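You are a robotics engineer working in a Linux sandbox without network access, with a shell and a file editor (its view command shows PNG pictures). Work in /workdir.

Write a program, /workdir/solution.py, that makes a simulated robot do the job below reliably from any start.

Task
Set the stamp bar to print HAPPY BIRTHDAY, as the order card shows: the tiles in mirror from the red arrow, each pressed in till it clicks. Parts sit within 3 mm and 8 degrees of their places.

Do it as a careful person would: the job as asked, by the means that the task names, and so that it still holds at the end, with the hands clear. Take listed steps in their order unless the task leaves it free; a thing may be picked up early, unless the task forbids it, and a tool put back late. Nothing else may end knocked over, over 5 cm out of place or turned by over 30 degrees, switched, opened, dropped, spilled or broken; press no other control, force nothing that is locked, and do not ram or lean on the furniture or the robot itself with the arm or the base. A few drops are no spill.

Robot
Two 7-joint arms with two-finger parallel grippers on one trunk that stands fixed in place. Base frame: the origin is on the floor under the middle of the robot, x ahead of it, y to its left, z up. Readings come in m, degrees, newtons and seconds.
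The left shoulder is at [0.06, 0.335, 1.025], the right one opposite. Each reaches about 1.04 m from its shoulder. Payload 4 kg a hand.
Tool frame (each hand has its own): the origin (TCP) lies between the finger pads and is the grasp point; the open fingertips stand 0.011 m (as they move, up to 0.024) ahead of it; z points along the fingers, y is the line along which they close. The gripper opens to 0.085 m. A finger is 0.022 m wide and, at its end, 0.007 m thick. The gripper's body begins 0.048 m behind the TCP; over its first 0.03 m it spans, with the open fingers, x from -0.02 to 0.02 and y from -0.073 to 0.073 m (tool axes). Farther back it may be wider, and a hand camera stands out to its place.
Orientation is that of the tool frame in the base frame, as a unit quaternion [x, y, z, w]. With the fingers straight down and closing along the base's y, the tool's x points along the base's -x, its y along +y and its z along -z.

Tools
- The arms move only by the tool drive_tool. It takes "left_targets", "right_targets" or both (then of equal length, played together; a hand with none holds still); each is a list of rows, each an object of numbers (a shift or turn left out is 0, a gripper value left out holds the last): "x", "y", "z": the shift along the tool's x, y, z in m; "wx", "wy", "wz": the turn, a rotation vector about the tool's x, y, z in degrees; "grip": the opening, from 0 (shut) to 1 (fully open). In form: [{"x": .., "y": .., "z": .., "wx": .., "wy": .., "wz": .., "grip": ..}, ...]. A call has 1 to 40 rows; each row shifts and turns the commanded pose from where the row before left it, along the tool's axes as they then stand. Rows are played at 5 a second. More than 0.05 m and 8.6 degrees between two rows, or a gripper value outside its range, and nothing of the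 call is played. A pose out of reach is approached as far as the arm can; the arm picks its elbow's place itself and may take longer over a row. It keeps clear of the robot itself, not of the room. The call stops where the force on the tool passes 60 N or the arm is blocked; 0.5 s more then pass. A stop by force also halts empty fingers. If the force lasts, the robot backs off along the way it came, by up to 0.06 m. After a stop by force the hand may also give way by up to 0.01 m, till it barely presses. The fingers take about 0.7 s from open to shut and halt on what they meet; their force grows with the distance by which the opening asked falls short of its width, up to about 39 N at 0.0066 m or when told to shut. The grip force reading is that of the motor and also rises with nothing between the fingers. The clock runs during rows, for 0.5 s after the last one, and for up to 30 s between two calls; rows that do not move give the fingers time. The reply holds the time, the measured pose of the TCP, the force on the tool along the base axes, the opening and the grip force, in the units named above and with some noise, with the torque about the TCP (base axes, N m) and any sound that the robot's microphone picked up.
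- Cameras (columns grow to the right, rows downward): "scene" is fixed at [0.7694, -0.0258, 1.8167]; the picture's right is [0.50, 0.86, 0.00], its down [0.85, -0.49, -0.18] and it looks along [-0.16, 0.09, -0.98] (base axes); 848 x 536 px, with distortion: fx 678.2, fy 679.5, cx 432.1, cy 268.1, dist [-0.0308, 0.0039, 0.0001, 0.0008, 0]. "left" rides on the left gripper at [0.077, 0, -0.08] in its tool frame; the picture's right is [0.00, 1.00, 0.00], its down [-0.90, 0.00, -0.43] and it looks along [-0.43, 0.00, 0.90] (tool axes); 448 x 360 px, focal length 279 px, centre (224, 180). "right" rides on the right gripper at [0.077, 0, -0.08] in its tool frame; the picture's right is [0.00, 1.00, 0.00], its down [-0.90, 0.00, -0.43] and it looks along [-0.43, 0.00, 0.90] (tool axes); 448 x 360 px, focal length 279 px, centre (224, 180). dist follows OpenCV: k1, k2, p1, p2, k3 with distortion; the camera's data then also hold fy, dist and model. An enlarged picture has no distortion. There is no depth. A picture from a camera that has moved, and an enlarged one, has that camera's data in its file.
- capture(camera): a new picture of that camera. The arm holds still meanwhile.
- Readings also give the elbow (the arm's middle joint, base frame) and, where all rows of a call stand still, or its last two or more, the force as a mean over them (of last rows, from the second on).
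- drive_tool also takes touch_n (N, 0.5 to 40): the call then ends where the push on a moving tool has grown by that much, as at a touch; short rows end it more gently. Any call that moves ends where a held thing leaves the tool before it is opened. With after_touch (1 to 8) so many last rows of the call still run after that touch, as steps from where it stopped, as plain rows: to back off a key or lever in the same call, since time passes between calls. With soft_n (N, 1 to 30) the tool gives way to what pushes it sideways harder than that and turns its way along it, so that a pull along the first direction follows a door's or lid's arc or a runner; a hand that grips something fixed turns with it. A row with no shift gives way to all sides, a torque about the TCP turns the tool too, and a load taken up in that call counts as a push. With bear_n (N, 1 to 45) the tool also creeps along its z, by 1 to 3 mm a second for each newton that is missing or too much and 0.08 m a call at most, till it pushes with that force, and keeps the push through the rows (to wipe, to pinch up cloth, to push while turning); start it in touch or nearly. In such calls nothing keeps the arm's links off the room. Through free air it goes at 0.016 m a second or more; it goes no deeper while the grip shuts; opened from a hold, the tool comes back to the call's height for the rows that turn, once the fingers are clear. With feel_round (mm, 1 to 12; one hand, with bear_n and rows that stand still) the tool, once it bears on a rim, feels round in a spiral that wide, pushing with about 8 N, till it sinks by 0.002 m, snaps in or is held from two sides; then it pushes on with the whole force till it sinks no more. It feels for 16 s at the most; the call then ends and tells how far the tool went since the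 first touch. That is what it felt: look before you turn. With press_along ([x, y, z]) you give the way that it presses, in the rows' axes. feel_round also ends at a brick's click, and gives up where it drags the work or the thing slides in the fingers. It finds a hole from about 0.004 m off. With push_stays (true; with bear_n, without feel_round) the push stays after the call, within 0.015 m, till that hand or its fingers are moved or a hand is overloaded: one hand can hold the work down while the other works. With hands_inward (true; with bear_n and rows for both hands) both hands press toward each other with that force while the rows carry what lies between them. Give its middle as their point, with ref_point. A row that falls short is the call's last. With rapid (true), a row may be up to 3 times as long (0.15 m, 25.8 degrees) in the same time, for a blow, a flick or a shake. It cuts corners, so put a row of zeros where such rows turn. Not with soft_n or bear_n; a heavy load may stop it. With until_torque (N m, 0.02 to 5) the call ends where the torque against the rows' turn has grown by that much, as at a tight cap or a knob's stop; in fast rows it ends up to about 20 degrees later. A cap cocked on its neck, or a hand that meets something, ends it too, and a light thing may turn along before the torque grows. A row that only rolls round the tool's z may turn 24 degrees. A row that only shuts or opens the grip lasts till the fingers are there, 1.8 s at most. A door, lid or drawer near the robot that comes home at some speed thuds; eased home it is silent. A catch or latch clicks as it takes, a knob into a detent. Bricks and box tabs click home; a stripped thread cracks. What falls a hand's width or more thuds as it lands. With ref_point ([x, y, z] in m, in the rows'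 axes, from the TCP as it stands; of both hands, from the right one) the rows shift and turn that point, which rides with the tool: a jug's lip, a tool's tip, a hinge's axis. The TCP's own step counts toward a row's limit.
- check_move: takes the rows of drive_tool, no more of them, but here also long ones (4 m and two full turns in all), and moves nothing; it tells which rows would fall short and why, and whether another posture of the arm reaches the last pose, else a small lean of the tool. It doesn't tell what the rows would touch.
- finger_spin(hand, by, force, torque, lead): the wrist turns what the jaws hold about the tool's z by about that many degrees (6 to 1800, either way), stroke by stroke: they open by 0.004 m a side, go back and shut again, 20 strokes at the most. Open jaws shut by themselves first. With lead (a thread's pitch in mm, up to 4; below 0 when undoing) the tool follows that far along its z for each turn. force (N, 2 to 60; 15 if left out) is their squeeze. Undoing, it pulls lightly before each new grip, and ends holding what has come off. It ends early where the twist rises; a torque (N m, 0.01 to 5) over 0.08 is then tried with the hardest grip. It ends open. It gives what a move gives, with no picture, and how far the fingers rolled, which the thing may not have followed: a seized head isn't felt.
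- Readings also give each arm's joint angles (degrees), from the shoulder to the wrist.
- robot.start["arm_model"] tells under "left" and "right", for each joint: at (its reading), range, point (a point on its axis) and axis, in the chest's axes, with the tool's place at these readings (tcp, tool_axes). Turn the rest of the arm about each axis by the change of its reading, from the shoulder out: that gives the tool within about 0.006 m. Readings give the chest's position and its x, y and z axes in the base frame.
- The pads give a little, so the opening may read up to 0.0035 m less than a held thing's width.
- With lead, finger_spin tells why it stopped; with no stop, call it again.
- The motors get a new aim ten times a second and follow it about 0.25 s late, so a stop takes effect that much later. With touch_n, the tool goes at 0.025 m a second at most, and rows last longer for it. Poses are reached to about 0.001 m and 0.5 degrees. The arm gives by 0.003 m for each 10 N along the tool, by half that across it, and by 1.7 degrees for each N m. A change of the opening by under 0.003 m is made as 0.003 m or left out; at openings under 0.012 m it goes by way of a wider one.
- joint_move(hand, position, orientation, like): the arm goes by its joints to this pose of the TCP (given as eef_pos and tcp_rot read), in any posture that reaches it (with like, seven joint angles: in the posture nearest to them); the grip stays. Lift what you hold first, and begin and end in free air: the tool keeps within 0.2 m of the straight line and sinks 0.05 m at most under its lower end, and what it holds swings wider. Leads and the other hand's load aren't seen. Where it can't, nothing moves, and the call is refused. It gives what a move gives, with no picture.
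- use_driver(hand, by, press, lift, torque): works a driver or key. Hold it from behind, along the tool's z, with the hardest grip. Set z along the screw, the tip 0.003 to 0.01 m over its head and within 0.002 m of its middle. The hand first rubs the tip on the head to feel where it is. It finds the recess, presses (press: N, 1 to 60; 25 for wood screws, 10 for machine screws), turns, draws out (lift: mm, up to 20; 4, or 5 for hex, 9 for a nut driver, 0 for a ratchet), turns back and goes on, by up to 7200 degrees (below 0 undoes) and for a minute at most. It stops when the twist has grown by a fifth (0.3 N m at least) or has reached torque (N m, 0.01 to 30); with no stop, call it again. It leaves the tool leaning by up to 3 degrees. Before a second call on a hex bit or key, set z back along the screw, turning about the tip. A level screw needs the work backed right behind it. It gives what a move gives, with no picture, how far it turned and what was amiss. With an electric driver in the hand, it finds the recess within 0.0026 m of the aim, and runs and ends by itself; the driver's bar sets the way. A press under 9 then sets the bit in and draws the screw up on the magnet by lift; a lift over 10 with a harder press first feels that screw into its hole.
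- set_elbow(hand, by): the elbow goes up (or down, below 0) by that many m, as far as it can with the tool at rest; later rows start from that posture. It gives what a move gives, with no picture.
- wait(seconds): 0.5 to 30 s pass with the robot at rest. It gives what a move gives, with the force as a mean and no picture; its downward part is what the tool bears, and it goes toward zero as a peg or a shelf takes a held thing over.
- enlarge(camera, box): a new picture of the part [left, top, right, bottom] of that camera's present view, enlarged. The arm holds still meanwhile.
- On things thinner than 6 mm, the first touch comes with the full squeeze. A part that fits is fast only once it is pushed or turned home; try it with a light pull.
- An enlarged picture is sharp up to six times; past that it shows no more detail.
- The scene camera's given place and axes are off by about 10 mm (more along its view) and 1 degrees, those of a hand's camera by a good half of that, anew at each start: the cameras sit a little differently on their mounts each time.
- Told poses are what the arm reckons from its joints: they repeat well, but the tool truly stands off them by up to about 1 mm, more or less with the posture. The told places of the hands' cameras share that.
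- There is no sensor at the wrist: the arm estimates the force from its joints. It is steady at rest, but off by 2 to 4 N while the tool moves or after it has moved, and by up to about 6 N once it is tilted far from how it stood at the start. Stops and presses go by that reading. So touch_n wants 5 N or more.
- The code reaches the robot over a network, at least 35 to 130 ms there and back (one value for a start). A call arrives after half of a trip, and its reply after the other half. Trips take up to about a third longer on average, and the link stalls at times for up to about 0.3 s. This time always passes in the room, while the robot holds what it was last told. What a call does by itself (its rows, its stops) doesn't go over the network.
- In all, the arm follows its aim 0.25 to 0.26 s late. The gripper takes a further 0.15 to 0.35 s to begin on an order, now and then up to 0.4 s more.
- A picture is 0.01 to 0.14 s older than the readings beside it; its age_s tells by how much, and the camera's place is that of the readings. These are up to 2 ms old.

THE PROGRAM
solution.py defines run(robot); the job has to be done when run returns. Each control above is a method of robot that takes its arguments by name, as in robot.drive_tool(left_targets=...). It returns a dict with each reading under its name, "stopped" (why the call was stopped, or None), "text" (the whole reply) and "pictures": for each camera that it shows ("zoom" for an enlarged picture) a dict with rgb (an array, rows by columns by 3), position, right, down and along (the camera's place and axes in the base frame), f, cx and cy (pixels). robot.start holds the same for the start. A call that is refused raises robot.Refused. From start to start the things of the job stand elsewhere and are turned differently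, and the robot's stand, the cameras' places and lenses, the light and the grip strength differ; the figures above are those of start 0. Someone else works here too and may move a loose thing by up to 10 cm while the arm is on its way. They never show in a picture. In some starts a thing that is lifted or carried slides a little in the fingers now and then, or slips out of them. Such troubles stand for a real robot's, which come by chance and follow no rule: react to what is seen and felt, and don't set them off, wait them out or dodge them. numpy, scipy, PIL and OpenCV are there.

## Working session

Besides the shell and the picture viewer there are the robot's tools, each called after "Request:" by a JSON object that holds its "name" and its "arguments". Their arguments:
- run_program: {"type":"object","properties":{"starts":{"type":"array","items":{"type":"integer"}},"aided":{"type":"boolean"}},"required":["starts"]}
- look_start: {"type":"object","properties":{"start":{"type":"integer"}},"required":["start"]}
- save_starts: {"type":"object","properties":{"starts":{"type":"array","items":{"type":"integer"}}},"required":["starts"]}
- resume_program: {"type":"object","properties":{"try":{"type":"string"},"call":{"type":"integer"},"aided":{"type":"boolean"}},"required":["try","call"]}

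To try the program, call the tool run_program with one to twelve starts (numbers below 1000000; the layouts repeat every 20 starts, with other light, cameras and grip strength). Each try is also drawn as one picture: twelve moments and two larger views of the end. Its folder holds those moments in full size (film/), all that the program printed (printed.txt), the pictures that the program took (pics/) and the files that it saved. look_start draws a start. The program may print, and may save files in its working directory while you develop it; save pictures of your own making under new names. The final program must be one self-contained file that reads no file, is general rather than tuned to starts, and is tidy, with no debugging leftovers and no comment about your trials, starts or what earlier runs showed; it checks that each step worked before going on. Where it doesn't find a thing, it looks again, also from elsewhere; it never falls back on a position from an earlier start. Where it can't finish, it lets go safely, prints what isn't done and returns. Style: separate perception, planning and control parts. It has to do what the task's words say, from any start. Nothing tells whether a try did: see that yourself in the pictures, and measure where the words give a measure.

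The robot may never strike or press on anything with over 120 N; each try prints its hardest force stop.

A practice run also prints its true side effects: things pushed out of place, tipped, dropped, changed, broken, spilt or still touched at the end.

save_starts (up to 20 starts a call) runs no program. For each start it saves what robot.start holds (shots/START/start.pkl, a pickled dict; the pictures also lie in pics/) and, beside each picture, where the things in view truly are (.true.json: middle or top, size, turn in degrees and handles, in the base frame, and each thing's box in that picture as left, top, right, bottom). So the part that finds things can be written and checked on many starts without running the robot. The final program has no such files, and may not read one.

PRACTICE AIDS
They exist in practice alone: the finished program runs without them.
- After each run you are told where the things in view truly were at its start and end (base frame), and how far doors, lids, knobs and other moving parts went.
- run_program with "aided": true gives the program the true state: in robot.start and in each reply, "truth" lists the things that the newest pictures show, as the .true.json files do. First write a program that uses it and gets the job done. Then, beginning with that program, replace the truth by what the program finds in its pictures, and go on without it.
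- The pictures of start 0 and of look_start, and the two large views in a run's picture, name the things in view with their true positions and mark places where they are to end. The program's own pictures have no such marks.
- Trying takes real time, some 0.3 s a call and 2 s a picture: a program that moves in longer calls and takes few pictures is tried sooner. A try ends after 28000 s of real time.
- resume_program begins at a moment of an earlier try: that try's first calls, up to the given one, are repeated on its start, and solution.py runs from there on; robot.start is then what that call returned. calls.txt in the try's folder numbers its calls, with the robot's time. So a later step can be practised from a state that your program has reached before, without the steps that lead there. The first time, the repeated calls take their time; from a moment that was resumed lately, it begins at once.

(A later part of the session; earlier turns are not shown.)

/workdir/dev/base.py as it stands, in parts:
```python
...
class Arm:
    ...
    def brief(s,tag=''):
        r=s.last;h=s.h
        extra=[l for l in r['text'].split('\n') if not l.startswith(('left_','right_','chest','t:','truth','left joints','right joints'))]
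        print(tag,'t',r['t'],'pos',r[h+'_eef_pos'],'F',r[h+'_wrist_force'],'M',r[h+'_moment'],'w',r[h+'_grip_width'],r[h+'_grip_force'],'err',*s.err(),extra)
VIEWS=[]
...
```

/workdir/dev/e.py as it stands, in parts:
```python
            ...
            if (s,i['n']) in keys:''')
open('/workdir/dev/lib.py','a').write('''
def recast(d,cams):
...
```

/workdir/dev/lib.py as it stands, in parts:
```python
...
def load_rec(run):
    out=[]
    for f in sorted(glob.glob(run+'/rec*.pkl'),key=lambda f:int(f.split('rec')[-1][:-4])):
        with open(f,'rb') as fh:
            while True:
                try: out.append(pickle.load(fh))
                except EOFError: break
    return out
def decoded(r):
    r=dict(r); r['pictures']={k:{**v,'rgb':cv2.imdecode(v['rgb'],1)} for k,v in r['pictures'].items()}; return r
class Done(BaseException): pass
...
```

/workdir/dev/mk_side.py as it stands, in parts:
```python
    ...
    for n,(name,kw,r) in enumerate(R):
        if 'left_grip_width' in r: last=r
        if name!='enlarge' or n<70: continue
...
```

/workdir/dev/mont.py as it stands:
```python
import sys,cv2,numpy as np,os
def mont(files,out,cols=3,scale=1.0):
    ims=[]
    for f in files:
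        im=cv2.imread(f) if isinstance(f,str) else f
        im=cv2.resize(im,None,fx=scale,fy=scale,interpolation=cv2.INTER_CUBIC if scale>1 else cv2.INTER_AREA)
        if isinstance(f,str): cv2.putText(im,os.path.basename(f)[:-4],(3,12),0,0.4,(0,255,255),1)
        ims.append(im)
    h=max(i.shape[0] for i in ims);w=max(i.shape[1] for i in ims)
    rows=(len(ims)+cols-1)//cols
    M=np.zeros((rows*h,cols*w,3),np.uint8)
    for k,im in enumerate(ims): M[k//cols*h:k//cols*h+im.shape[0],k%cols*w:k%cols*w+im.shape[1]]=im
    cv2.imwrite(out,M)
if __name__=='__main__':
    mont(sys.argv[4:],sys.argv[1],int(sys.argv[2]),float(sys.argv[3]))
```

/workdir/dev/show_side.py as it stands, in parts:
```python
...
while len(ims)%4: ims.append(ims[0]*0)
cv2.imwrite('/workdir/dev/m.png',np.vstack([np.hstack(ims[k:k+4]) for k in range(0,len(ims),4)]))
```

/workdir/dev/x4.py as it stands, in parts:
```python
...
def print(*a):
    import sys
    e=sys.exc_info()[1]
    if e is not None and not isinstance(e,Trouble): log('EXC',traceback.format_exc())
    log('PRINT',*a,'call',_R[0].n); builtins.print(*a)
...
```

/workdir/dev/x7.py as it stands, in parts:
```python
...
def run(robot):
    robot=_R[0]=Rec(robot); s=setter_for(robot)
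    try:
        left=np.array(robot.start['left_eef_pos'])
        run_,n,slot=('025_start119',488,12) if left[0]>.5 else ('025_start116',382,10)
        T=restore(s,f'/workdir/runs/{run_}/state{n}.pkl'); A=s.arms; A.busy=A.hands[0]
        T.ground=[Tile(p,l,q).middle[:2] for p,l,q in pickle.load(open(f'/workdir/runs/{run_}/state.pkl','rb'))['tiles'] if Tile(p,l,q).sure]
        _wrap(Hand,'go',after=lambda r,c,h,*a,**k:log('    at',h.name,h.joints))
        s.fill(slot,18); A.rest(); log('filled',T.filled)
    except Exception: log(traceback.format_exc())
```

```bash
cd /workdir; for s in 101 103 107 108 139; do echo "== $s"; grep -B3 -A3 "not where it was" runs/028_start$s/log.txt | grep -v "^--\|ADVANCE\|  bar\|in hand\|wriggle\|press" | cut -c1-170 | head -24; done
```

```text
== 101
[380]  plan P:1.19[ 0.482 -0.374  0.773]y-131t0 side -1 cost 0.7 slot [-2.5  0.  14.5] p0 w27 tilt 0/1 cpu 0.1
[380]  plan P:1.18[ 0.558 -0.373  0.774]y172t1 side -1 cost 1.3 slot [ 2.5  0.  14.5] p0 w27 tilt 1/1 cpu 0.1
[388] PRINT slot 3 (P): the tile is not where it was call 207
[399]  looked over [ 0.482 -0.374  0.773] (180, 160, 200) call 216 DAHBMVYEPRLTIY*P
[399]  plan P:1.18[ 0.558 -0.373  0.774]y172t1 side -1 cost 0.8 slot [ 2.5  0.  14.5] p0 w27 tilt 1/1 cpu 0.1
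[575]  put down P:1.12[0.604 0.056 0.77 ]y134t91
[575]  plan P:1.12[0.604 0.056 0.77 ]y134t91 side 1 cost 31.6 PARK [ 0.62  -0.036] [-7.6  0.  20.9] p-40 w27 tilt 51/40 cpu 4.8
[590] PRINT slot 4 (P): the tile is not where it was call 346
[608]  looked over [0.604 0.056 0.77 ] (180, 160, 200) call 356 DAHBVERLTIY*YM?
[608]  plan None:0.97[0.605 0.058 0.77 ]y-19t90 side -1 cost 21.3 PARK [ 0.512 -0.144] [-6.1  0.  19.6] p-40 w27 tilt 50/40 cpu 4.6
== 103
[373]  plan P:1.17[ 0.832 -0.16   0.772]y36t2 side 1 cost 15.1 PARK [0.668 0.06 ] [ 4.2  0.  18. ] p40 w20 tilt 39/40 cpu 1.2
[373]  plan P:1.17[ 0.648 -0.315  0.772]y-159t1 side -1 cost 1.6 slot [-1.3  0.  14.2] p10 w27 tilt 9/10 cpu 0.1
[384] PRINT slot 3 (P): the tile is not where it was call 220
[400]  looked over [ 0.648 -0.315  0.772] (180, 160, 200) call 230 DIBELPMVT*RY???P
[400]  plan P:1.17[ 0.832 -0.16   0.772]y36t2 side 1 cost 15.5 PARK [0.668 0.06 ] [ 4.2  0.  18. ] p40 w20 tilt 39/40 cpu 1.8
[462]  plan P:1.17[ 0.709 -0.336  0.769]y-154t1 side -1 cost 16.6 PARK [0.668 0.108] [ 6.1  0.  19.6] p40 w20 tilt 40/40 cpu 5.9
[478] PRINT slot 4 (P): the tile is not where it was call 279
[489]  looked over [ 0.709 -0.336  0.769] (180, 160, 200) call 287 DIBELMVT*RY???P
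[489]  plan P:1.17[ 0.709 -0.336  0.77 ]y-154t1 side -1 cost 16.6 PARK [0.668 0.06 ] [ 5.4  0.  18.6] p30 w27 tilt 29/30 cpu 5.0
== 107
[473]  put down A:1.12[ 0.536 -0.24   0.771]y90t0
[473]  plan A:1.12[ 0.536 -0.24   0.771]y90t0 side -1 cost 1.0 slot [ 2.5  0.  14.5] p0 w27 tilt 0/0 cpu 0.1
[487] PRINT slot 2 (A): the tile is not where it was call 223
[502]  looked over [ 0.536 -0.24   0.771] (180, 160, 200) call 234 DEPYVRH?B*PILYTAM
[502]  plan A:1.18[ 0.605 -0.253  0.771]y88t0 side -1 cost 1.2 slot [ 1.3  0.  14.2] p-10 w27 tilt 10/10 cpu 0.1
== 108
[426]  plan H:1.15[0.556 0.291 0.771]y-65t1 side 1 cost 10.4 slot [-5.4  0.  20.6] p-30 w27 tilt 29/30 cpu 2.6
[426]  plan H:1.14[0.351 0.384 0.772]y-175t1 side 1 cost 1.6 slot [ 1.1  0.  14.6] p10 w27 tilt 9/10 cpu 0.1
[436] PRINT slot 1 (H): the tile is not where it was call 184
[444]  looked over [0.351 0.384 0.772] (180, 160, 200) call 192 HAAYMYVRDELBIPPT*H
[444]  plan H:1.15[0.556 0.291 0.771]y-65t1 side 1 cost 9.9 slot [-5.4  0.  20.6] p-30 w27 tilt 29/30 cpu 2.4
== 139
[388]  plan P:1.16[ 0.657 -0.086  0.775]y-179t1 side -1 cost 0.8 slot [-2.5  0.  14.5] p0 w27 tilt 1/0 cpu 0.1
[388]  plan P:1.08[0.505 0.018 0.776]y-62t1 side 1 cost 0.7 slot [ 2.5  0.  14.5] p0 w27 tilt 1/0 cpu 0.1
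[400] PRINT slot 3 (P): the tile is not where it was call 202
[446]  looked over [0.505 0.018 0.776] (180, 160, 200) call 217 ABEDRPMVYTY*LIHP
[446]  plan P:1.16[ 0.657 -0.086  0.775]y-179t1 side -1 cost 0.8 slot [-2.5  0.  14.5] p0 w27 tilt 1/0 cpu 0.1
```

```bash
cd /workdir; cat > dev/t.py <<'E'
exec(open('/workdir/dev/lib.py').read())
ims=[]
for s,n in ((101,207),(101,346),(103,220),(103,279),(107,223),(108,184),(139,202),(100,245)):
    rec=load_rec(f'runs/028_start{s}'); z=[k for k in range(n+1) if rec[k][0]=='enlarge'][-2:]
    for k in z:
        im=np.ascontiguousarray(decoded(rec[k][2])['pictures']['zoom']['rgb'][...,::-1]); cv2.putText(im,f'{s}:{k}',(4,24),0,.8,(0,255,255),2); ims.append(im)
mont(ims,'dev/m.png',4,.7)
E
python dev/t.py
```

```text
(no output)
```

View /workdir/dev/m.png

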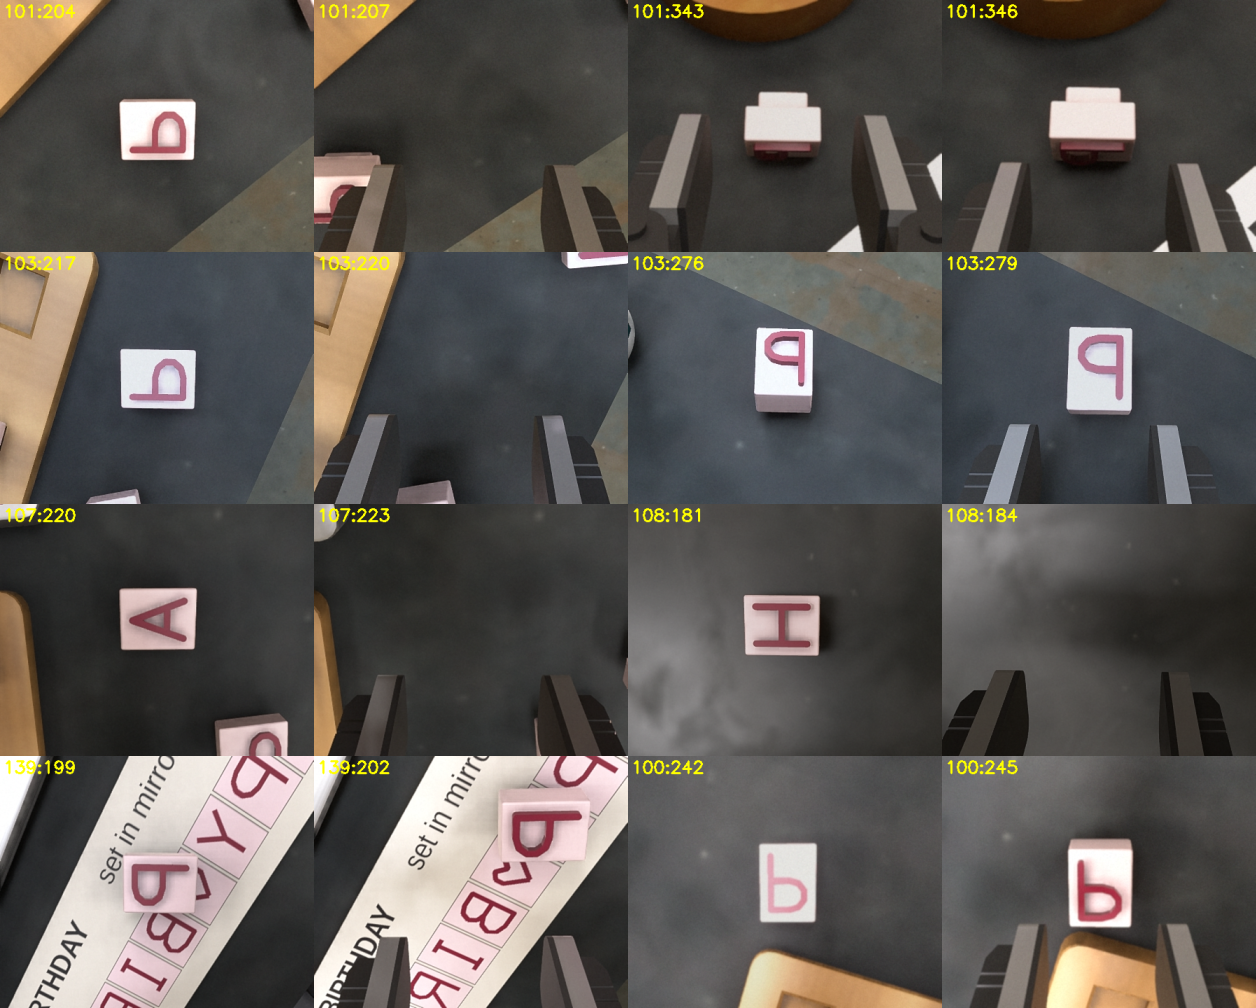

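```bash
cd /workdir; for s in 102 105 109 139; do echo "== $s"; grep -B4 -A4 "met something" runs/028_start$s/log.txt | grep -v "^--\|ADVANCE\|  bar\|in hand\|wriggle\|press" | cut -c1-170 | head -24; done; echo; grep -B6 -A6 "# 358" runs/028_start102/log.txt | cut -c1-200
```

```text
== 102
[708]   # 432  ['stops so far: 1, the hardest at 60 N']
[710]   # 433 10.0 ['stops so far: 1, the hardest at 60 N', 'stopped in row 1 (left hand) touch']
[711]   # 434  ['stops so far: 1, the hardest at 60 N']
[712]   # 435  ['stops so far: 1, the hardest at 60 N']
[712] PRINT slot 12 (D): the fingers met something on their way down call 435
[712]   # 436 left hand would fall short: row 20, 21, 22, 23, 24, 25, 26, 27, 28, 29 (row 20: joint 6, 7 at its end (1 is at the shoulder); short by 0.005 m and 6.0 degre
[712]   # 437 left hand would fall short: row 21, 22, 23, 24, 25, 26, 27, 28, 29, 30 (row 21: joint 6, 7 at its end (1 is at the shoulder); short by 0.011 m and 13.0 degr
[712]   # 438 left hand would fall short: row 21, 22, 23, 24, 25, 26, 27, 28, 29, 30 (row 21: joint 6, 7 at its end (1 is at the shoulder); short by 0.012 m and 15.0 degr
[712]   # 439 left hand would fall short: row 21, 22, 23, 24, 25, 26, 27, 28, 29, 30, 31 (row 21: joint 6, 7 at its end (1 is at the shoulder); short by 0.014 m and 14.0 
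[795]   # 474  ['stops so far: 1, the hardest at 60 N']
[797]   # 475 10.0 ['stops so far: 1, the hardest at 60 N', 'stopped in row 1 (left hand) touch']
[798]   # 476  ['stops so far: 1, the hardest at 60 N']
[799]   # 477  ['stops so far: 1, the hardest at 60 N']
[799] PRINT slot 12 (D): the fingers met something on their way down call 477
[804]   # 479  ['stops so far: 1, the hardest at 60 N']
[806]   # 483  ['stops so far: 1, the hardest at 60 N']
[806]  looked over [0.607 0.351 0.771] (180, 160, 200) call 484 EMYVALD
== 105
[534]  plan Y:1.09[0.402 0.048 0.776]y152t1 side -1 cost 0.3 slot [-2.5  0.  14.5] p0 w27 tilt 1/0 cpu 0.1
[547]  examined Y:1.07[0.401 0.05  0.773]y152t1 call 291
[547]  plan Y:1.07[0.401 0.05  0.773]y152t1 side -1 cost 0.3 slot [-2.5  0.  14.5] p0 w27 tilt 1/0 cpu 0.1
[550]   # 293 10.0 ['stopped in row 1 (right hand) touch']
[552] PRINT slot 5 (Y): the fingers met something on their way down call 295
[692]  looked over [0.401 0.05  0.773] (180, 160, 200) call 335 IBAL*Y?HREMDVYT
[692]  plan Y:1.14[ 0.558 -0.073  0.774]y174t2 side -1 cost 0.4 slot [-2.5  0.  14.5] p0 w27 tilt 2/0 cpu 0.1
[692]  plan Y:1.10[0.407 0.08  0.772]y152t1 side -1 cost 0.3 slot [-2.5  0.  14.5] p0 w27 tilt 1/0 cpu 0.1
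== 109
[803]  plan Y:0.95[ 0.597 -0.113  0.772]y-155t93 side -1 cost 39.3 PARK [0.596 0.144] [-7.6  0.  22.9] p-40 w27 tilt 57/40 cpu 3.0
[817]  examined Y:1.12[ 0.59  -0.112  0.769]y-84t90 call 503
[817]  plan Y:1.12[ 0.59  -0.112  0.769]y-84t90 side -1 cost 27.3 PARK [0.596 0.144] [ 5.6  0.  19.8] p60 w27 tilt 30/60 cpu 4.7
[832]   # 508 10.0 ['stopped in row 1 (right hand) touch']
[834] PRINT slot 14 (Y): the fingers met something on their way down call 510
[869]  looked over [ 0.591 -0.111  0.769] (180, 160, 200) call 523 EMVL?
[869]  plan None:0.98[ 0.591 -0.114  0.771]y-125t90 side -1 cost 44.2 PARK [ 0.728 -0.144] ROUGH tilt 0/0 cpu 5.4
[882]  examined None:0.94[ 0.59  -0.113  0.769]y-145t90 call 529
== 139
[824]  plan H:1.11[0.515 0.215 0.773]y176t1 side 1 cost 1.0 slot [-2.5  0.  14.5] p0 w27 tilt 1/0 cpu 0.1
[837]  examined H:1.10[0.515 0.222 0.772]y178t13 call 503
[837]  plan H:1.10[0.515 0.222 0.772]y178t13 side 1 cost 1.9 slot [-3.6  0.  15. ] p-10 w27 tilt 16/10 cpu 0.2
[842]   # 508 10.0 ['stopped in row 1 (left hand) touch']
[844] PRINT slot 11 (H): the fingers met something on their way down call 510
[882]  looked over [0.514 0.222 0.772] (180, 160, 200) call 521 AEDMVYLH
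[882]  plan H:1.14[0.515 0.222 0.772]y-2t13 side 1 cost 3.1 slot [ 2.5  0.  14.5] p0 w27 tilt 13/0 cpu 0.2
[882]   # 522 left hand would fall short: row 20, 21 (row 20: joint 3, 7 at its end (1 is at the shoulder); short by 0.003 m and 4.0 degrees; another posture of the arm r

[593]   in hand 351 [ 2.4 -0.1 14.2] p0 w0
[593]   bar 352 [-0.6  0.  -0.1]
[594]   in hand 354 [ 2.4 -0.2 14.2] p0 w0
[594]   bar 355 [0.2 0.3 0. ]
[599]   wriggle 356 [0.1 0.1 3.7] clicks 5
[601]   press 357 [-0.1  0.2  3.4] clicks 5
[603]   # 358 40.0 ['stops so far: 1, the hardest at 60 N', 'stopped in row 2 (left hand): the force on the tool passed its limit at 60 N (the readings are from after the stop); the commanded pose is 
[603]   press 358 [ 0.8  0.1 -3.7] clicks 5
[605]   # 359  ['stops so far: 1, the hardest at 60 N']
[606]   # 360  ['stops so far: 1, the hardest at 60 N']
[606] ADVANCE 8 R call 360
[606]  plan R:1.15[0.551 0.061 0.78 ]y-90t1 side 1 cost 2.3 slot [ 2.5  0.  16.5] p0 w27 tilt 1/0 cpu 0.4
[608]   # 362  ['stops so far: 1, the hardest at 60 N']
```

```bash
cd /workdir; cat src/30_control.py
```

```text
# =============================================================================
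# Control: the hands
# =============================================================================

SURVEY_Z = 1.10
SQUARE_POSTURE = [0.0, 0.0, 0.0, 90.0, 0.0, 90.0, 0.0]         # joint angles: upper arm upright, forearm level
SETTLING_ROWS = 2                              # still rows after a move, so that the next picture is true


class Trouble(Exception):
    """A step did not go as planned; place is where things should be looked at again."""

    def __init__(self, message, place=None):
        super().__init__(message)
        self.place = place


def rows_along(start, path):
    """drive_tool's rows for a list of tool poses."""
    rows = []
    for a, b in zip([start, *path], path):
        step = inverse(a) @ b
        values = [*step[:3, 3], *np.degrees(rotation_vector(step[:3, :3]))]
        rows.append(dict(zip(("x", "y", "z", "wx", "wy", "wz"), map(float, values))))
    return rows


class Hand:
    """One arm with its gripper and camera."""

    def __init__(self, robot, name):
        self.robot, self.name, self.side = robot, name, SIDES[HANDS.index(name)]
        self.camera = Camera()
        self.offset = np.zeros(3)              # from the pose as read to the pose as the last picture had it
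        self.clicks = self.pops = 0            # heard so far: a tile going home, and one coming loose again
        self.tangled = False                   # whether a way was barred only by the arm's present posture
        self.note(robot.start)
        first = View(robot.start["pictures"][name], self.camera)
        self.lens, self.focal = inverse(self.pose) @ first.told, first.f

    def note(self, reply):
        def reading(key):
            return reply[f"{self.name}_{key}"]

        self.pose = pose_of(reading("eef_pos") + self.offset, Rotation.from_quat(reading("tcp_rot")).as_matrix())
        self.opening, self.clock = reading("grip_width"), reply["t"]
        self.joints = list(reading("joint angles"))
        self.roll = self.side * self.joints[6]
        self.clicks += any(word in str(reply.get("heard")) for word in ("snap", "click"))
        self.pops += "pop" in str(reply.get("heard"))

    def drive(self, rows, **options):
        reply = self.robot.drive_tool(**{f"{self.name}_targets": rows}, **options)
        self.note(reply)
        if reply["stopped"] and "touch_n" not in options:
            self.note(self.robot.wait(seconds=0.5))        # fingers that have lost a tile shut meanwhile
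        return reply["stopped"]

    def follow(self, path, opening=None, **options):
        """Goes through the poses, which are a row apart; tells why it was stopped, if it was."""
        while True:
            path = leg(self.pose, path[0]) + path[1:]
            rows = rows_along(self.pose, path[:40])
            if opening is not None:
                rows[0]["grip"] = float(opening / FULL_OPENING)
            stopped = self.drive(rows, **options)
            if stopped or len(path) <= 40:
                return stopped
            path = path[40:]

    def go(self, path, opening=None):
        """Like follow, where nothing should be in the way."""
        stopped = self.follow(path + path[-1:] * SETTLING_ROWS, opening)
        distance, angle = gap_between(self.pose, path[-1])
        if stopped or distance > 0.015 or angle > 5.0:
            raise Trouble(f"the {self.name} hand did not arrive ({stopped or 'out of reach'})")

    def move(self, *goals, opening=None):
        """Goes straight from goal to goal."""
        self.go(way_through([self.pose, *goals]), opening)

    def feel_toward(self, goal, force):
        """Goes slowly toward the goal; tells whether it touched something."""
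        return bool(self.follow(leg(self.pose, goal), touch_n=force))

    def press(self):
        """Pushes straight down, ever harder, until something clicks; tells whether it did."""
        heard = self.clicks
        for depth in (0.020, 0.030, 0.044):    # the arm gives, so depth makes force
            low, eased = shifted(self.pose, -depth * Z), shifted(self.pose, -1.5 * MM * Z)
            if self.follow([low, low, low, eased], touch_n=40.0) or self.clicks > heard:
                break
        return self.clicks > heard

    def can_follow(self, path):
        stride = -(-len(path) // 40)
        rows = rows_along(self.pose, path[::-stride][::-1])
        verdict = self.robot.check_move(**{f"{self.name}_targets": rows})["text"]
        self.tangled |= "fall short" in verdict and "another posture of the arm reaches" in verdict
        return "fall short" not in verdict

    def wrist_oddities(self):
        """Whether the wrist is twisted far about the forearm, and whether it is bent backward."""
        return abs(self.joints[4]) > 90.0, self.joints[5] < 0.0

    def untangle(self):
        """From over the square pose's place, takes every joint to the middle of its range.

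        A twisted wrist is turned while it is straight, for then the hand does not swing.
        """
        def swung_forward(tool, degrees):
            return backed(pose_of(backed(tool, WRIST_TO_TCP)[:3, 3], about(Y, -degrees) @ tool[:3, :3]), -WRIST_TO_TCP)

        square = square_pose(self.side)
        with contextlib.suppress(self.robot.Refused):
            self.note(self.robot.set_elbow(hand=self.name, by=0.2))
            if any(self.wrist_oddities()):
                self.go_by_joints(swung_forward(self.pose, 90.0), [*self.joints[:5], 0.0, self.joints[6]])
                self.go_by_joints(swung_forward(square, 75.0), [*SQUARE_POSTURE[:5], 15.0, 0.0])
            self.go_by_joints(square, SQUARE_POSTURE)

    def go_by_joints(self, tool, like):
        self.note(self.robot.joint_move(hand=self.name, position=tool[:3, 3].tolist(), like=like,
                                        orientation=Rotation.from_matrix(tool[:3, :3]).as_quat().tolist()))

    def grip(self, opening):
        self.drive([{"grip": float(opening / FULL_OPENING)}])

    def let_go(self, opening):
        self.grip(opening)
        self.follow(leg(self.pose, backed(self.pose, READY)) + [backed(self.pose, READY)] * SETTLING_ROWS)

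    def picture(self, box=WHOLE):
        reply = self.robot.enlarge(camera=self.name, box=[float(edge) for edge in box])
        return View(reply["pictures"]["zoom"], self.camera)

    def place_lens(self):
        """Measures the camera's told place on the hand again. After half a turn the readings' bias cancels."""
        self.lens[:3, 3] = (self.lens + inverse(self.pose) @ self.picture().told)[:3, 3] / 2.0

    def view(self, box=WHOLE):
        """A picture that knows what the fingers hide. It also steadies the hand's pose."""
        view = self.picture(box)
        seen_at = view.told @ inverse(self.lens)
        self.offset = np.clip(self.offset + seen_at[:3, 3] - self.pose[:3, 3], -1.5 * MM, 1.5 * MM)
        self.pose = seen_at
        fingers = bodies_of_hand(self.opening)[:4]
        view.blockers = [(self.pose, grown(box, rounding + 1.3 * MM)) for _, box, rounding, _ in fingers]
        return view

    def aimed_at(self, point, axes, distance):
        """The tool pose with these axes from which the camera sees the point well above the fingers."""
        sight = axes @ self.lens[:3, :3] @ unit(np.array([0.0, -0.2, 1.0]))
        return pose_of(point - distance * sight - axes @ self.lens[:3, 3], axes)

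    def zoom_on(self, point, span):
        """An enlarged view that is about span high at the point."""
        local = carry(inverse(self.pose @ self.lens @ self.camera.mount), point)
        depth = max(local[2], 0.02)
        half = PICTURE / 2.0 * np.clip(span * self.focal / depth / PICTURE[1], 1.0 / 6.0, 1.0)
        middle = np.clip(PICTURE / 2.0 + self.focal * local[:2] / depth, half, PICTURE - half)
        return self.view([*(middle - half), *(middle + half)])


def rest_pose(side):
    return pose_of([0.33, 0.48 * side, SURVEY_Z], fingers_down(180.0))


def square_pose(side):
    return pose_of(SHOULDER * [1.0, side, 1.0] + [FOREARM, 0.0, UPPER_ARM - WRIST_TO_TCP], fingers_down(180.0))


class Arms:
    """Gets the hands about: both at once high over the table, else one at a time with the other at rest."""

    def __init__(self, robot, table):
        self.robot, self.table = robot, table
        self.hands = [Hand(robot, name) for name in HANDS]
        self.busy = None
        self.wary = 0                          # grows when a way turns out not to be clear

    def move_both(self, goals, unwind=False):
        """Takes both hands straight to their goals, open; unwind brings the wrists to the middle of their range."""
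        legs = []
        for hand, goal in zip(self.hands, goals):
            options = [leg(hand.pose, goal, turns) for turns in ((0, -1, 1) if unwind else (0,))]
            legs.append(min(options, key=lambda path: abs(
                np.unwrap([hand.roll, *posture(hand.side, np.array(path))[3]], period=360.0)[-1])))
        count = max(map(len, legs)) + SETTLING_ROWS
        left, right = (rows_along(hand.pose, path + path[-1:] * (count - len(path)))
                       for hand, path in zip(self.hands, legs))
        left[0]["grip"] = right[0]["grip"] = 1.0
        for k in range(0, count, 40):
            reply = self.robot.drive_tool(left_targets=left[k:k + 40], right_targets=right[k:k + 40])
            for hand in self.hands:
                hand.note(reply)
            if reply["stopped"]:
                raise Trouble(f"the hands were stopped ({reply['stopped']})")

    def rest_both(self, unwind=False):
        self.move_both([rest_pose(side) for side in SIDES], unwind)

    def use(self, side):
        """That hand, with the other one out of its way."""
        if self.busy is not None and self.busy.side != side:
            self.rest()
        self.busy = self.hands[SIDES.index(side)]
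        return self.busy

    def rest(self):
        if self.busy is not None:
            self.travel(self.busy, rest_pose(self.busy.side))
            self.busy = None

    def travel(self, hand, goal, opening=None, held=None, then=(), obstacles=None):
        """Takes the hand to the goal by a clear way. then: poses that it must be able to go on to."""
        obstacles = obstacles or Obstacles(self.table)
        bodies = held.bodies if held else bodies_of_hand(max(hand.opening, opening or 0.0))
        areas = self.table.turning_areas() if held else []

        def find_way():
            ways = routes(hand.side, hand.pose, hand.roll, goal, obstacles, bodies, self.wary, areas)
            return next((way for way in ways if hand.can_follow(way + list(then))), None)

        hand.tangled = any(hand.wrist_oddities())
        path = None if all(hand.wrist_oddities()) and not held else find_way()
        if path is None and hand.tangled:
            self.untangle(hand, obstacles, bodies)
            path = find_way()
        if path is None:
            raise Trouble(f"the {hand.name} hand finds no way")
        try:
            hand.go(path, opening)
        except Trouble:
            self.wary += held is None or hand.opening > held.width / 2.0
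            raise

    def untangle(self, hand, obstacles, bodies):
        """Takes the hand up to where the arm can safely change its posture, and does so."""
        ways = ways_out(hand.side, hand.pose, square_pose(hand.side)[:3, 3], obstacles, bodies)
        if way := next(filter(hand.can_follow, itertools.islice(ways, 60)), None):
            hand.go(way)
            hand.untangle()

    def step_aside(self, hand, point):
        """Moves the hand a little, so that its camera sees the point from elsewhere."""
        obstacles, bodies = Obstacles(self.table), bodies_of_hand(hand.opening)
        tools = np.array([shifted(hand.pose, 0.08 * about(Z, way) @ X) for way in range(0, 360, 45)])
        sights = np.array([carry(inverse(tool @ hand.lens), point) for tool in tools])
        costs = (strain(hand.side, tools) + 10.0 * ((sights[:, :2] / sights[:, 2:] + [0.0, 0.2]) ** 2).sum(axis=1)
                 + [blindness(tool, point, obstacles) for tool in tools])
        costs[obstacles.room(hand.side, tools, bodies) < TRAVEL_ROOM] = np.inf
        if not np.isfinite(costs.min()):
            raise Trouble(f"the {hand.name} hand has no second place to look from")
        self.travel(hand, tools[costs.argmin()], obstacles=obstacles)

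    def look_at(self, hand, points, yaws, distance, held=None, slant=0.0):
        """Brings the camera to bear on the easiest of the points, at one of the yaws; if it can, at such a slant."""
        obstacles, bodies = Obstacles(self.table), held.bodies if held else bodies_of_hand(hand.opening)
        leans = [np.eye(3)] + [about(about(Z, way) @ X, lean) for way in range(0, 360, 45) for lean in (15, 30)]
        tools = np.array([hand.aimed_at(point, lean @ fingers_down(yaw), distance)
                          for point in points for yaw in yaws for lean in leans])
        slants = tilt_of(tools @ hand.lens)
        costs = effort(hand.side, tools) + (slants / 40.0) ** 2 + np.clip(slant - slants, 0.0, None) / 3.0
        costs += np.abs(posture(hand.side, tools)[3] - hand.roll) / 300.0
        for k in np.argsort(costs)[:40]:
            if np.isfinite(costs[k]) and obstacles.room(hand.side, tools[k], bodies)[0] > TRAVEL_ROOM:
                return self.travel(hand, tools[k], held=held, obstacles=obstacles)
        raise Trouble(f"the {hand.name} hand has no place to look from")
```

```bash
cd /workdir; cat > dev/t.py <<'E'
exec(open('/workdir/dev/lib.py').read())
rec=load_rec('runs/028_start102')
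for n in (356,357,358,359):
    name,kw,r=rec[n]; print(n,name,[round(x['z']*1000,1) for x in kw['left_targets']][-5:],r['left_eef_pos'],r['left_wrist_force'],r.get('heard'),str(r['stopped'])[:200])
ims=[]
for s,n,h in ((102,433,'left'),(102,475,'left'),(105,293,'right'),(109,508,'right'),(139,508,'left')):
    rec=load_rec(f'runs/028_start{s}')
    for k in (n-1,n):
        name,kw,r=rec[k]; print(s,k,np.round(r[h+'_eef_pos'],4),np.round(r[h+'_wrist_force'],1),round(r[h+'_grip_width'],4),round(sum(x.get('z',0) for x in kw[h+'_targets']),4),len(kw[h+'_targets']))
    z=[k for k in range(n) if rec[k][0]=='enlarge'][-1]
    im=np.ascontiguousarray(decoded(rec[z][2])['pictures']['zoom']['rgb'][...,::-1]); cv2.putText(im,f'{s}:{z}',(4,24),0,.8,(0,255,255),2); ims.append(im)
    p=decoded(rec[n][2])['pictures']; print(list(p))
    if h in p: im=np.ascontiguousarray(p[h]['rgb'][...,::-1]); cv2.putText(im,f'{s}:{n}',(4,24),0,.8,(0,255,255),2); ims.append(im)
mont(ims,'dev/m.png',5 if len(ims)==5 else 4,.8)
E
python dev/t.py; grep -v "stops so far\|would fall" runs/028_start102/log.txt | grep -A22 "ADVANCE 11" | cut -c1-170 | head -40
```

```text
356 drive_tool [0.0, 0.0, -0.0, -0.0, 0.0] [0.5506, 0.0644, 0.8101] [-0.9, 2.1, 2.5] None None
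357 drive_tool [20.0, 0.0, 0.0, -18.5] [0.5507, 0.0646, 0.8098] [-1.3, 2.3, 4.4] None None
358 drive_tool [30.0, 0.0, 0.0, -28.5] [0.5505, 0.0637, 0.8027] [-1.7, 1.0, 2.4] None stopped in row 2 (left hand): the force on the tool passed its limit at 60 N (the readings are from after the stop); the commanded pose is now the measured one
[682] ADVANCE 11 D call 422
[682]  plan D:1.16[0.603 0.35  0.772]y149t1 side 1 cost 19.7 PARK [ 0.62  -0.048] [ 6.5  0.  20.4] p20 w27 tilt 19/20 cpu 7.2
[694]  examined D:1.12[0.603 0.35  0.77 ]y149t2 call 428
[694]  plan D:1.12[0.603 0.35  0.77 ]y149t2 side 1 cost 32.6 PARK [ 0.476 -0.108] [ 5.6  0.  21.8] p60 w20 tilt 61/60 cpu 7.9
[712] PRINT slot 12 (D): the fingers met something on their way down call 435
[761]  UNTANGLE 457
[766]  looked over [0.603 0.35  0.771] (180, 160, 200) call 464 EMYVALD
[766] ADVANCE 11 D call 464
[766]  plan D:1.18[0.606 0.351 0.77 ]y152t6 side 1 cost 20.1 PARK [ 0.62  -0.048] [ 5.4  0.  20.6] p30 w27 tilt 24/30 cpu 8.5
[779]  examined D:1.16[0.607 0.351 0.771]y152t1 call 470
[779]  plan D:1.16[0.607 0.351 0.771]y152t1 side 1 cost 24.0 PARK [ 0.476 -0.108] [ 5.   0.  16.8] p50 w27 tilt 49/50 cpu 9.9
[799] PRINT slot 12 (D): the fingers met something on their way down call 477
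[806]  looked over [0.607 0.351 0.771] (180, 160, 200) call 484 EMYVALD
[806] ADVANCE 11 D call 484
[806]  plan D:1.14[0.611 0.351 0.771]y164t3 side 1 cost 17.5 PARK [ 0.62  -0.048] [-6.5  0.  18.4] p-20 w27 tilt 17/20 cpu 7.8
[823]  examined D:1.09[0.612 0.35  0.771]y164t0 call 490
[823]  plan D:1.09[0.612 0.35  0.771]y164t0 side 1 cost 10.4 slot [ 2.   0.  15.4] p-20 w27 tilt 20/20 cpu 1.2
[830]  picked [ 1.9  0.  15.7] p-20 w27 0.027
[837]   in hand 497 [ 2.  -0.1 15.8] p-20 w0
[837]   bar 498 [-0.1 -0.3  0. ]
[838]   in hand 500 [ 2.1 -0.2 15.7] p-20 w0
[838]   bar 501 [ 0.2  0.3 -0.1]
[842]   wriggle 502 [-0.4 -0.2  1.5] clicks 8
[845]   press 503 [-0.7 -0.4 -0.3] clicks 9
[848]   bar 506 [ 0.2 -0.3  0. ]
[848] ADVANCE 12 A call 506
[848]  plan A:1.12[0.518 0.427 0.773]y62t1 side 1 cost 0.6 slot [-2.5  0.  14.5] p0 w27 tilt 1/0 cpu 0.0
[853]  examined A:1.11[0.517 0.429 0.77 ]y62t1 call 512
[853]  plan A:1.11[0.517 0.429 0.77 ]y62t1 side 1 cost 0.5 slot [-2.5  0.  14.5] p0 w27 tilt 1/0 cpu 0.0
[858]  picked [-3.4 -0.  14.4] p-0 w27 0.027
[866]   in hand 519 [-3.3  0.1 14.5] p0 w0
[866]   bar 520 [-0.8  0.1  0. ]
[868]   in hand 522 [-3.3  0.2 14.5] p0 w0
[868]   bar 523 [ 0.  -0.4  0. ]
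[872]   wriggle 524 [0.2 0.6 2.5] clicks 9
[875]   press 525 [ 0.3  0.4 -0.5] clicks 10Traceback (most recent call last):
  File "/workdir/dev/t.py", line 4, in <module>
    name,kw,r=rec[n]; print(n,name,[round(x['z']*1000,1) for x in kw['left_targets']][-5:],r['left_eef_pos'],r['left_wrist_force'],r.get('heard'),str(r['stopped'])[:200])
                                          ~^^^^^
KeyError: 'z'
```

View /workdir/dev/m.png

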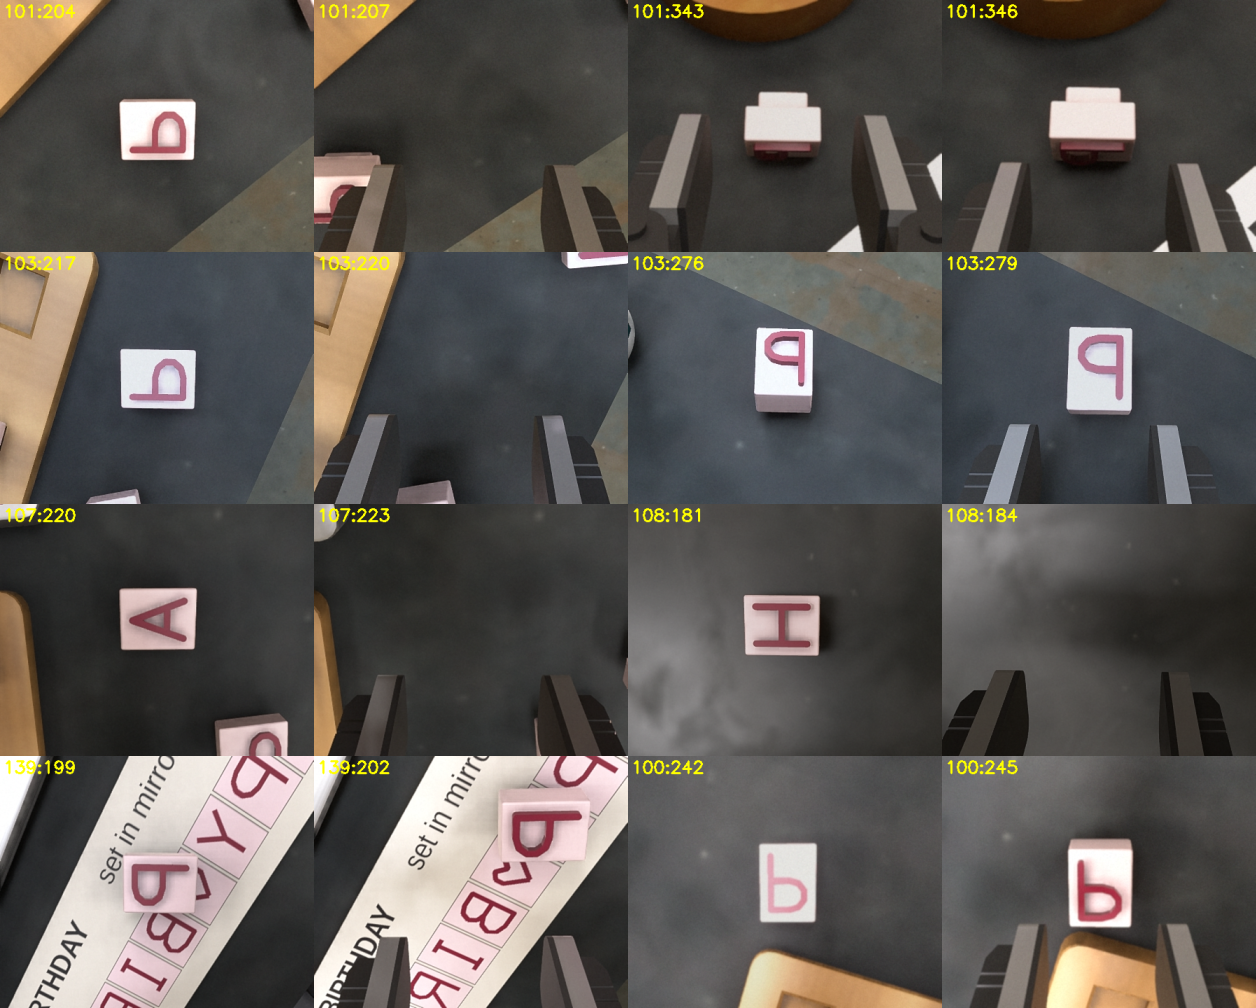

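```bash
cd /workdir; sed -i '2,4d' dev/t.py; python dev/t.py;  grep -v "stops so far\|would fall" runs/028_start102/log.txt | grep -A7 "press 358" | cut -c1-170
```

```text
102 432 [0.5804 0.3137 0.7966] [-2.7  1.3  3.6] 0.0289 0.015 3
102 433 [0.5922 0.3292 0.7916] [-2.2  1.9  4.6] 0.0289 0.0235 1
[]
102 474 [0.5778 0.366  0.8026] [-0.1 -0.2  1. ] 0.0357 0.0151 3
102 475 [0.5886 0.3593 0.794 ] [-0.7 -0.3  5.4] 0.0361 0.0228 1
[]
105 292 [0.4031 0.0477 0.8193] [ 0.3 -1.2  1.8] 0.036 0.018 3
105 293 [0.4048 0.05   0.8061] [-0.3 -2.5  3.6] 0.036 0.0231 1
[]
109 507 [ 0.6049 -0.1331  0.8082] [ 1.6 -0.5  2.9] 0.0356 0.0144 3
109 508 [ 0.6006 -0.1254  0.7958] [ 0.7 -0.2  4.1] 0.0356 0.0222 1
[]
139 507 [0.5238 0.2315 0.8169] [2.1 2.3 2. ] 0.0355 0.0161 3
139 508 [0.5213 0.2283 0.7996] [2.7 0.8 2.6] 0.0355 0.0233 1
[]
[603]   press 358 [ 0.8  0.1 -3.7] clicks 5
[606] ADVANCE 8 R call 360
[606]  plan R:1.15[0.551 0.061 0.78 ]y-90t1 side 1 cost 2.3 slot [ 2.5  0.  16.5] p0 w27 tilt 1/0 cpu 0.4
[611]  examined R:1.07[0.551 0.062 0.784]y-90t1 call 366
[611]  PRESS HOME
[617]   press 370 None clicks 6
[620]   bar 373 [ 0.3 -0.5  0. ]
[620] ADVANCE 9 T call 373
```

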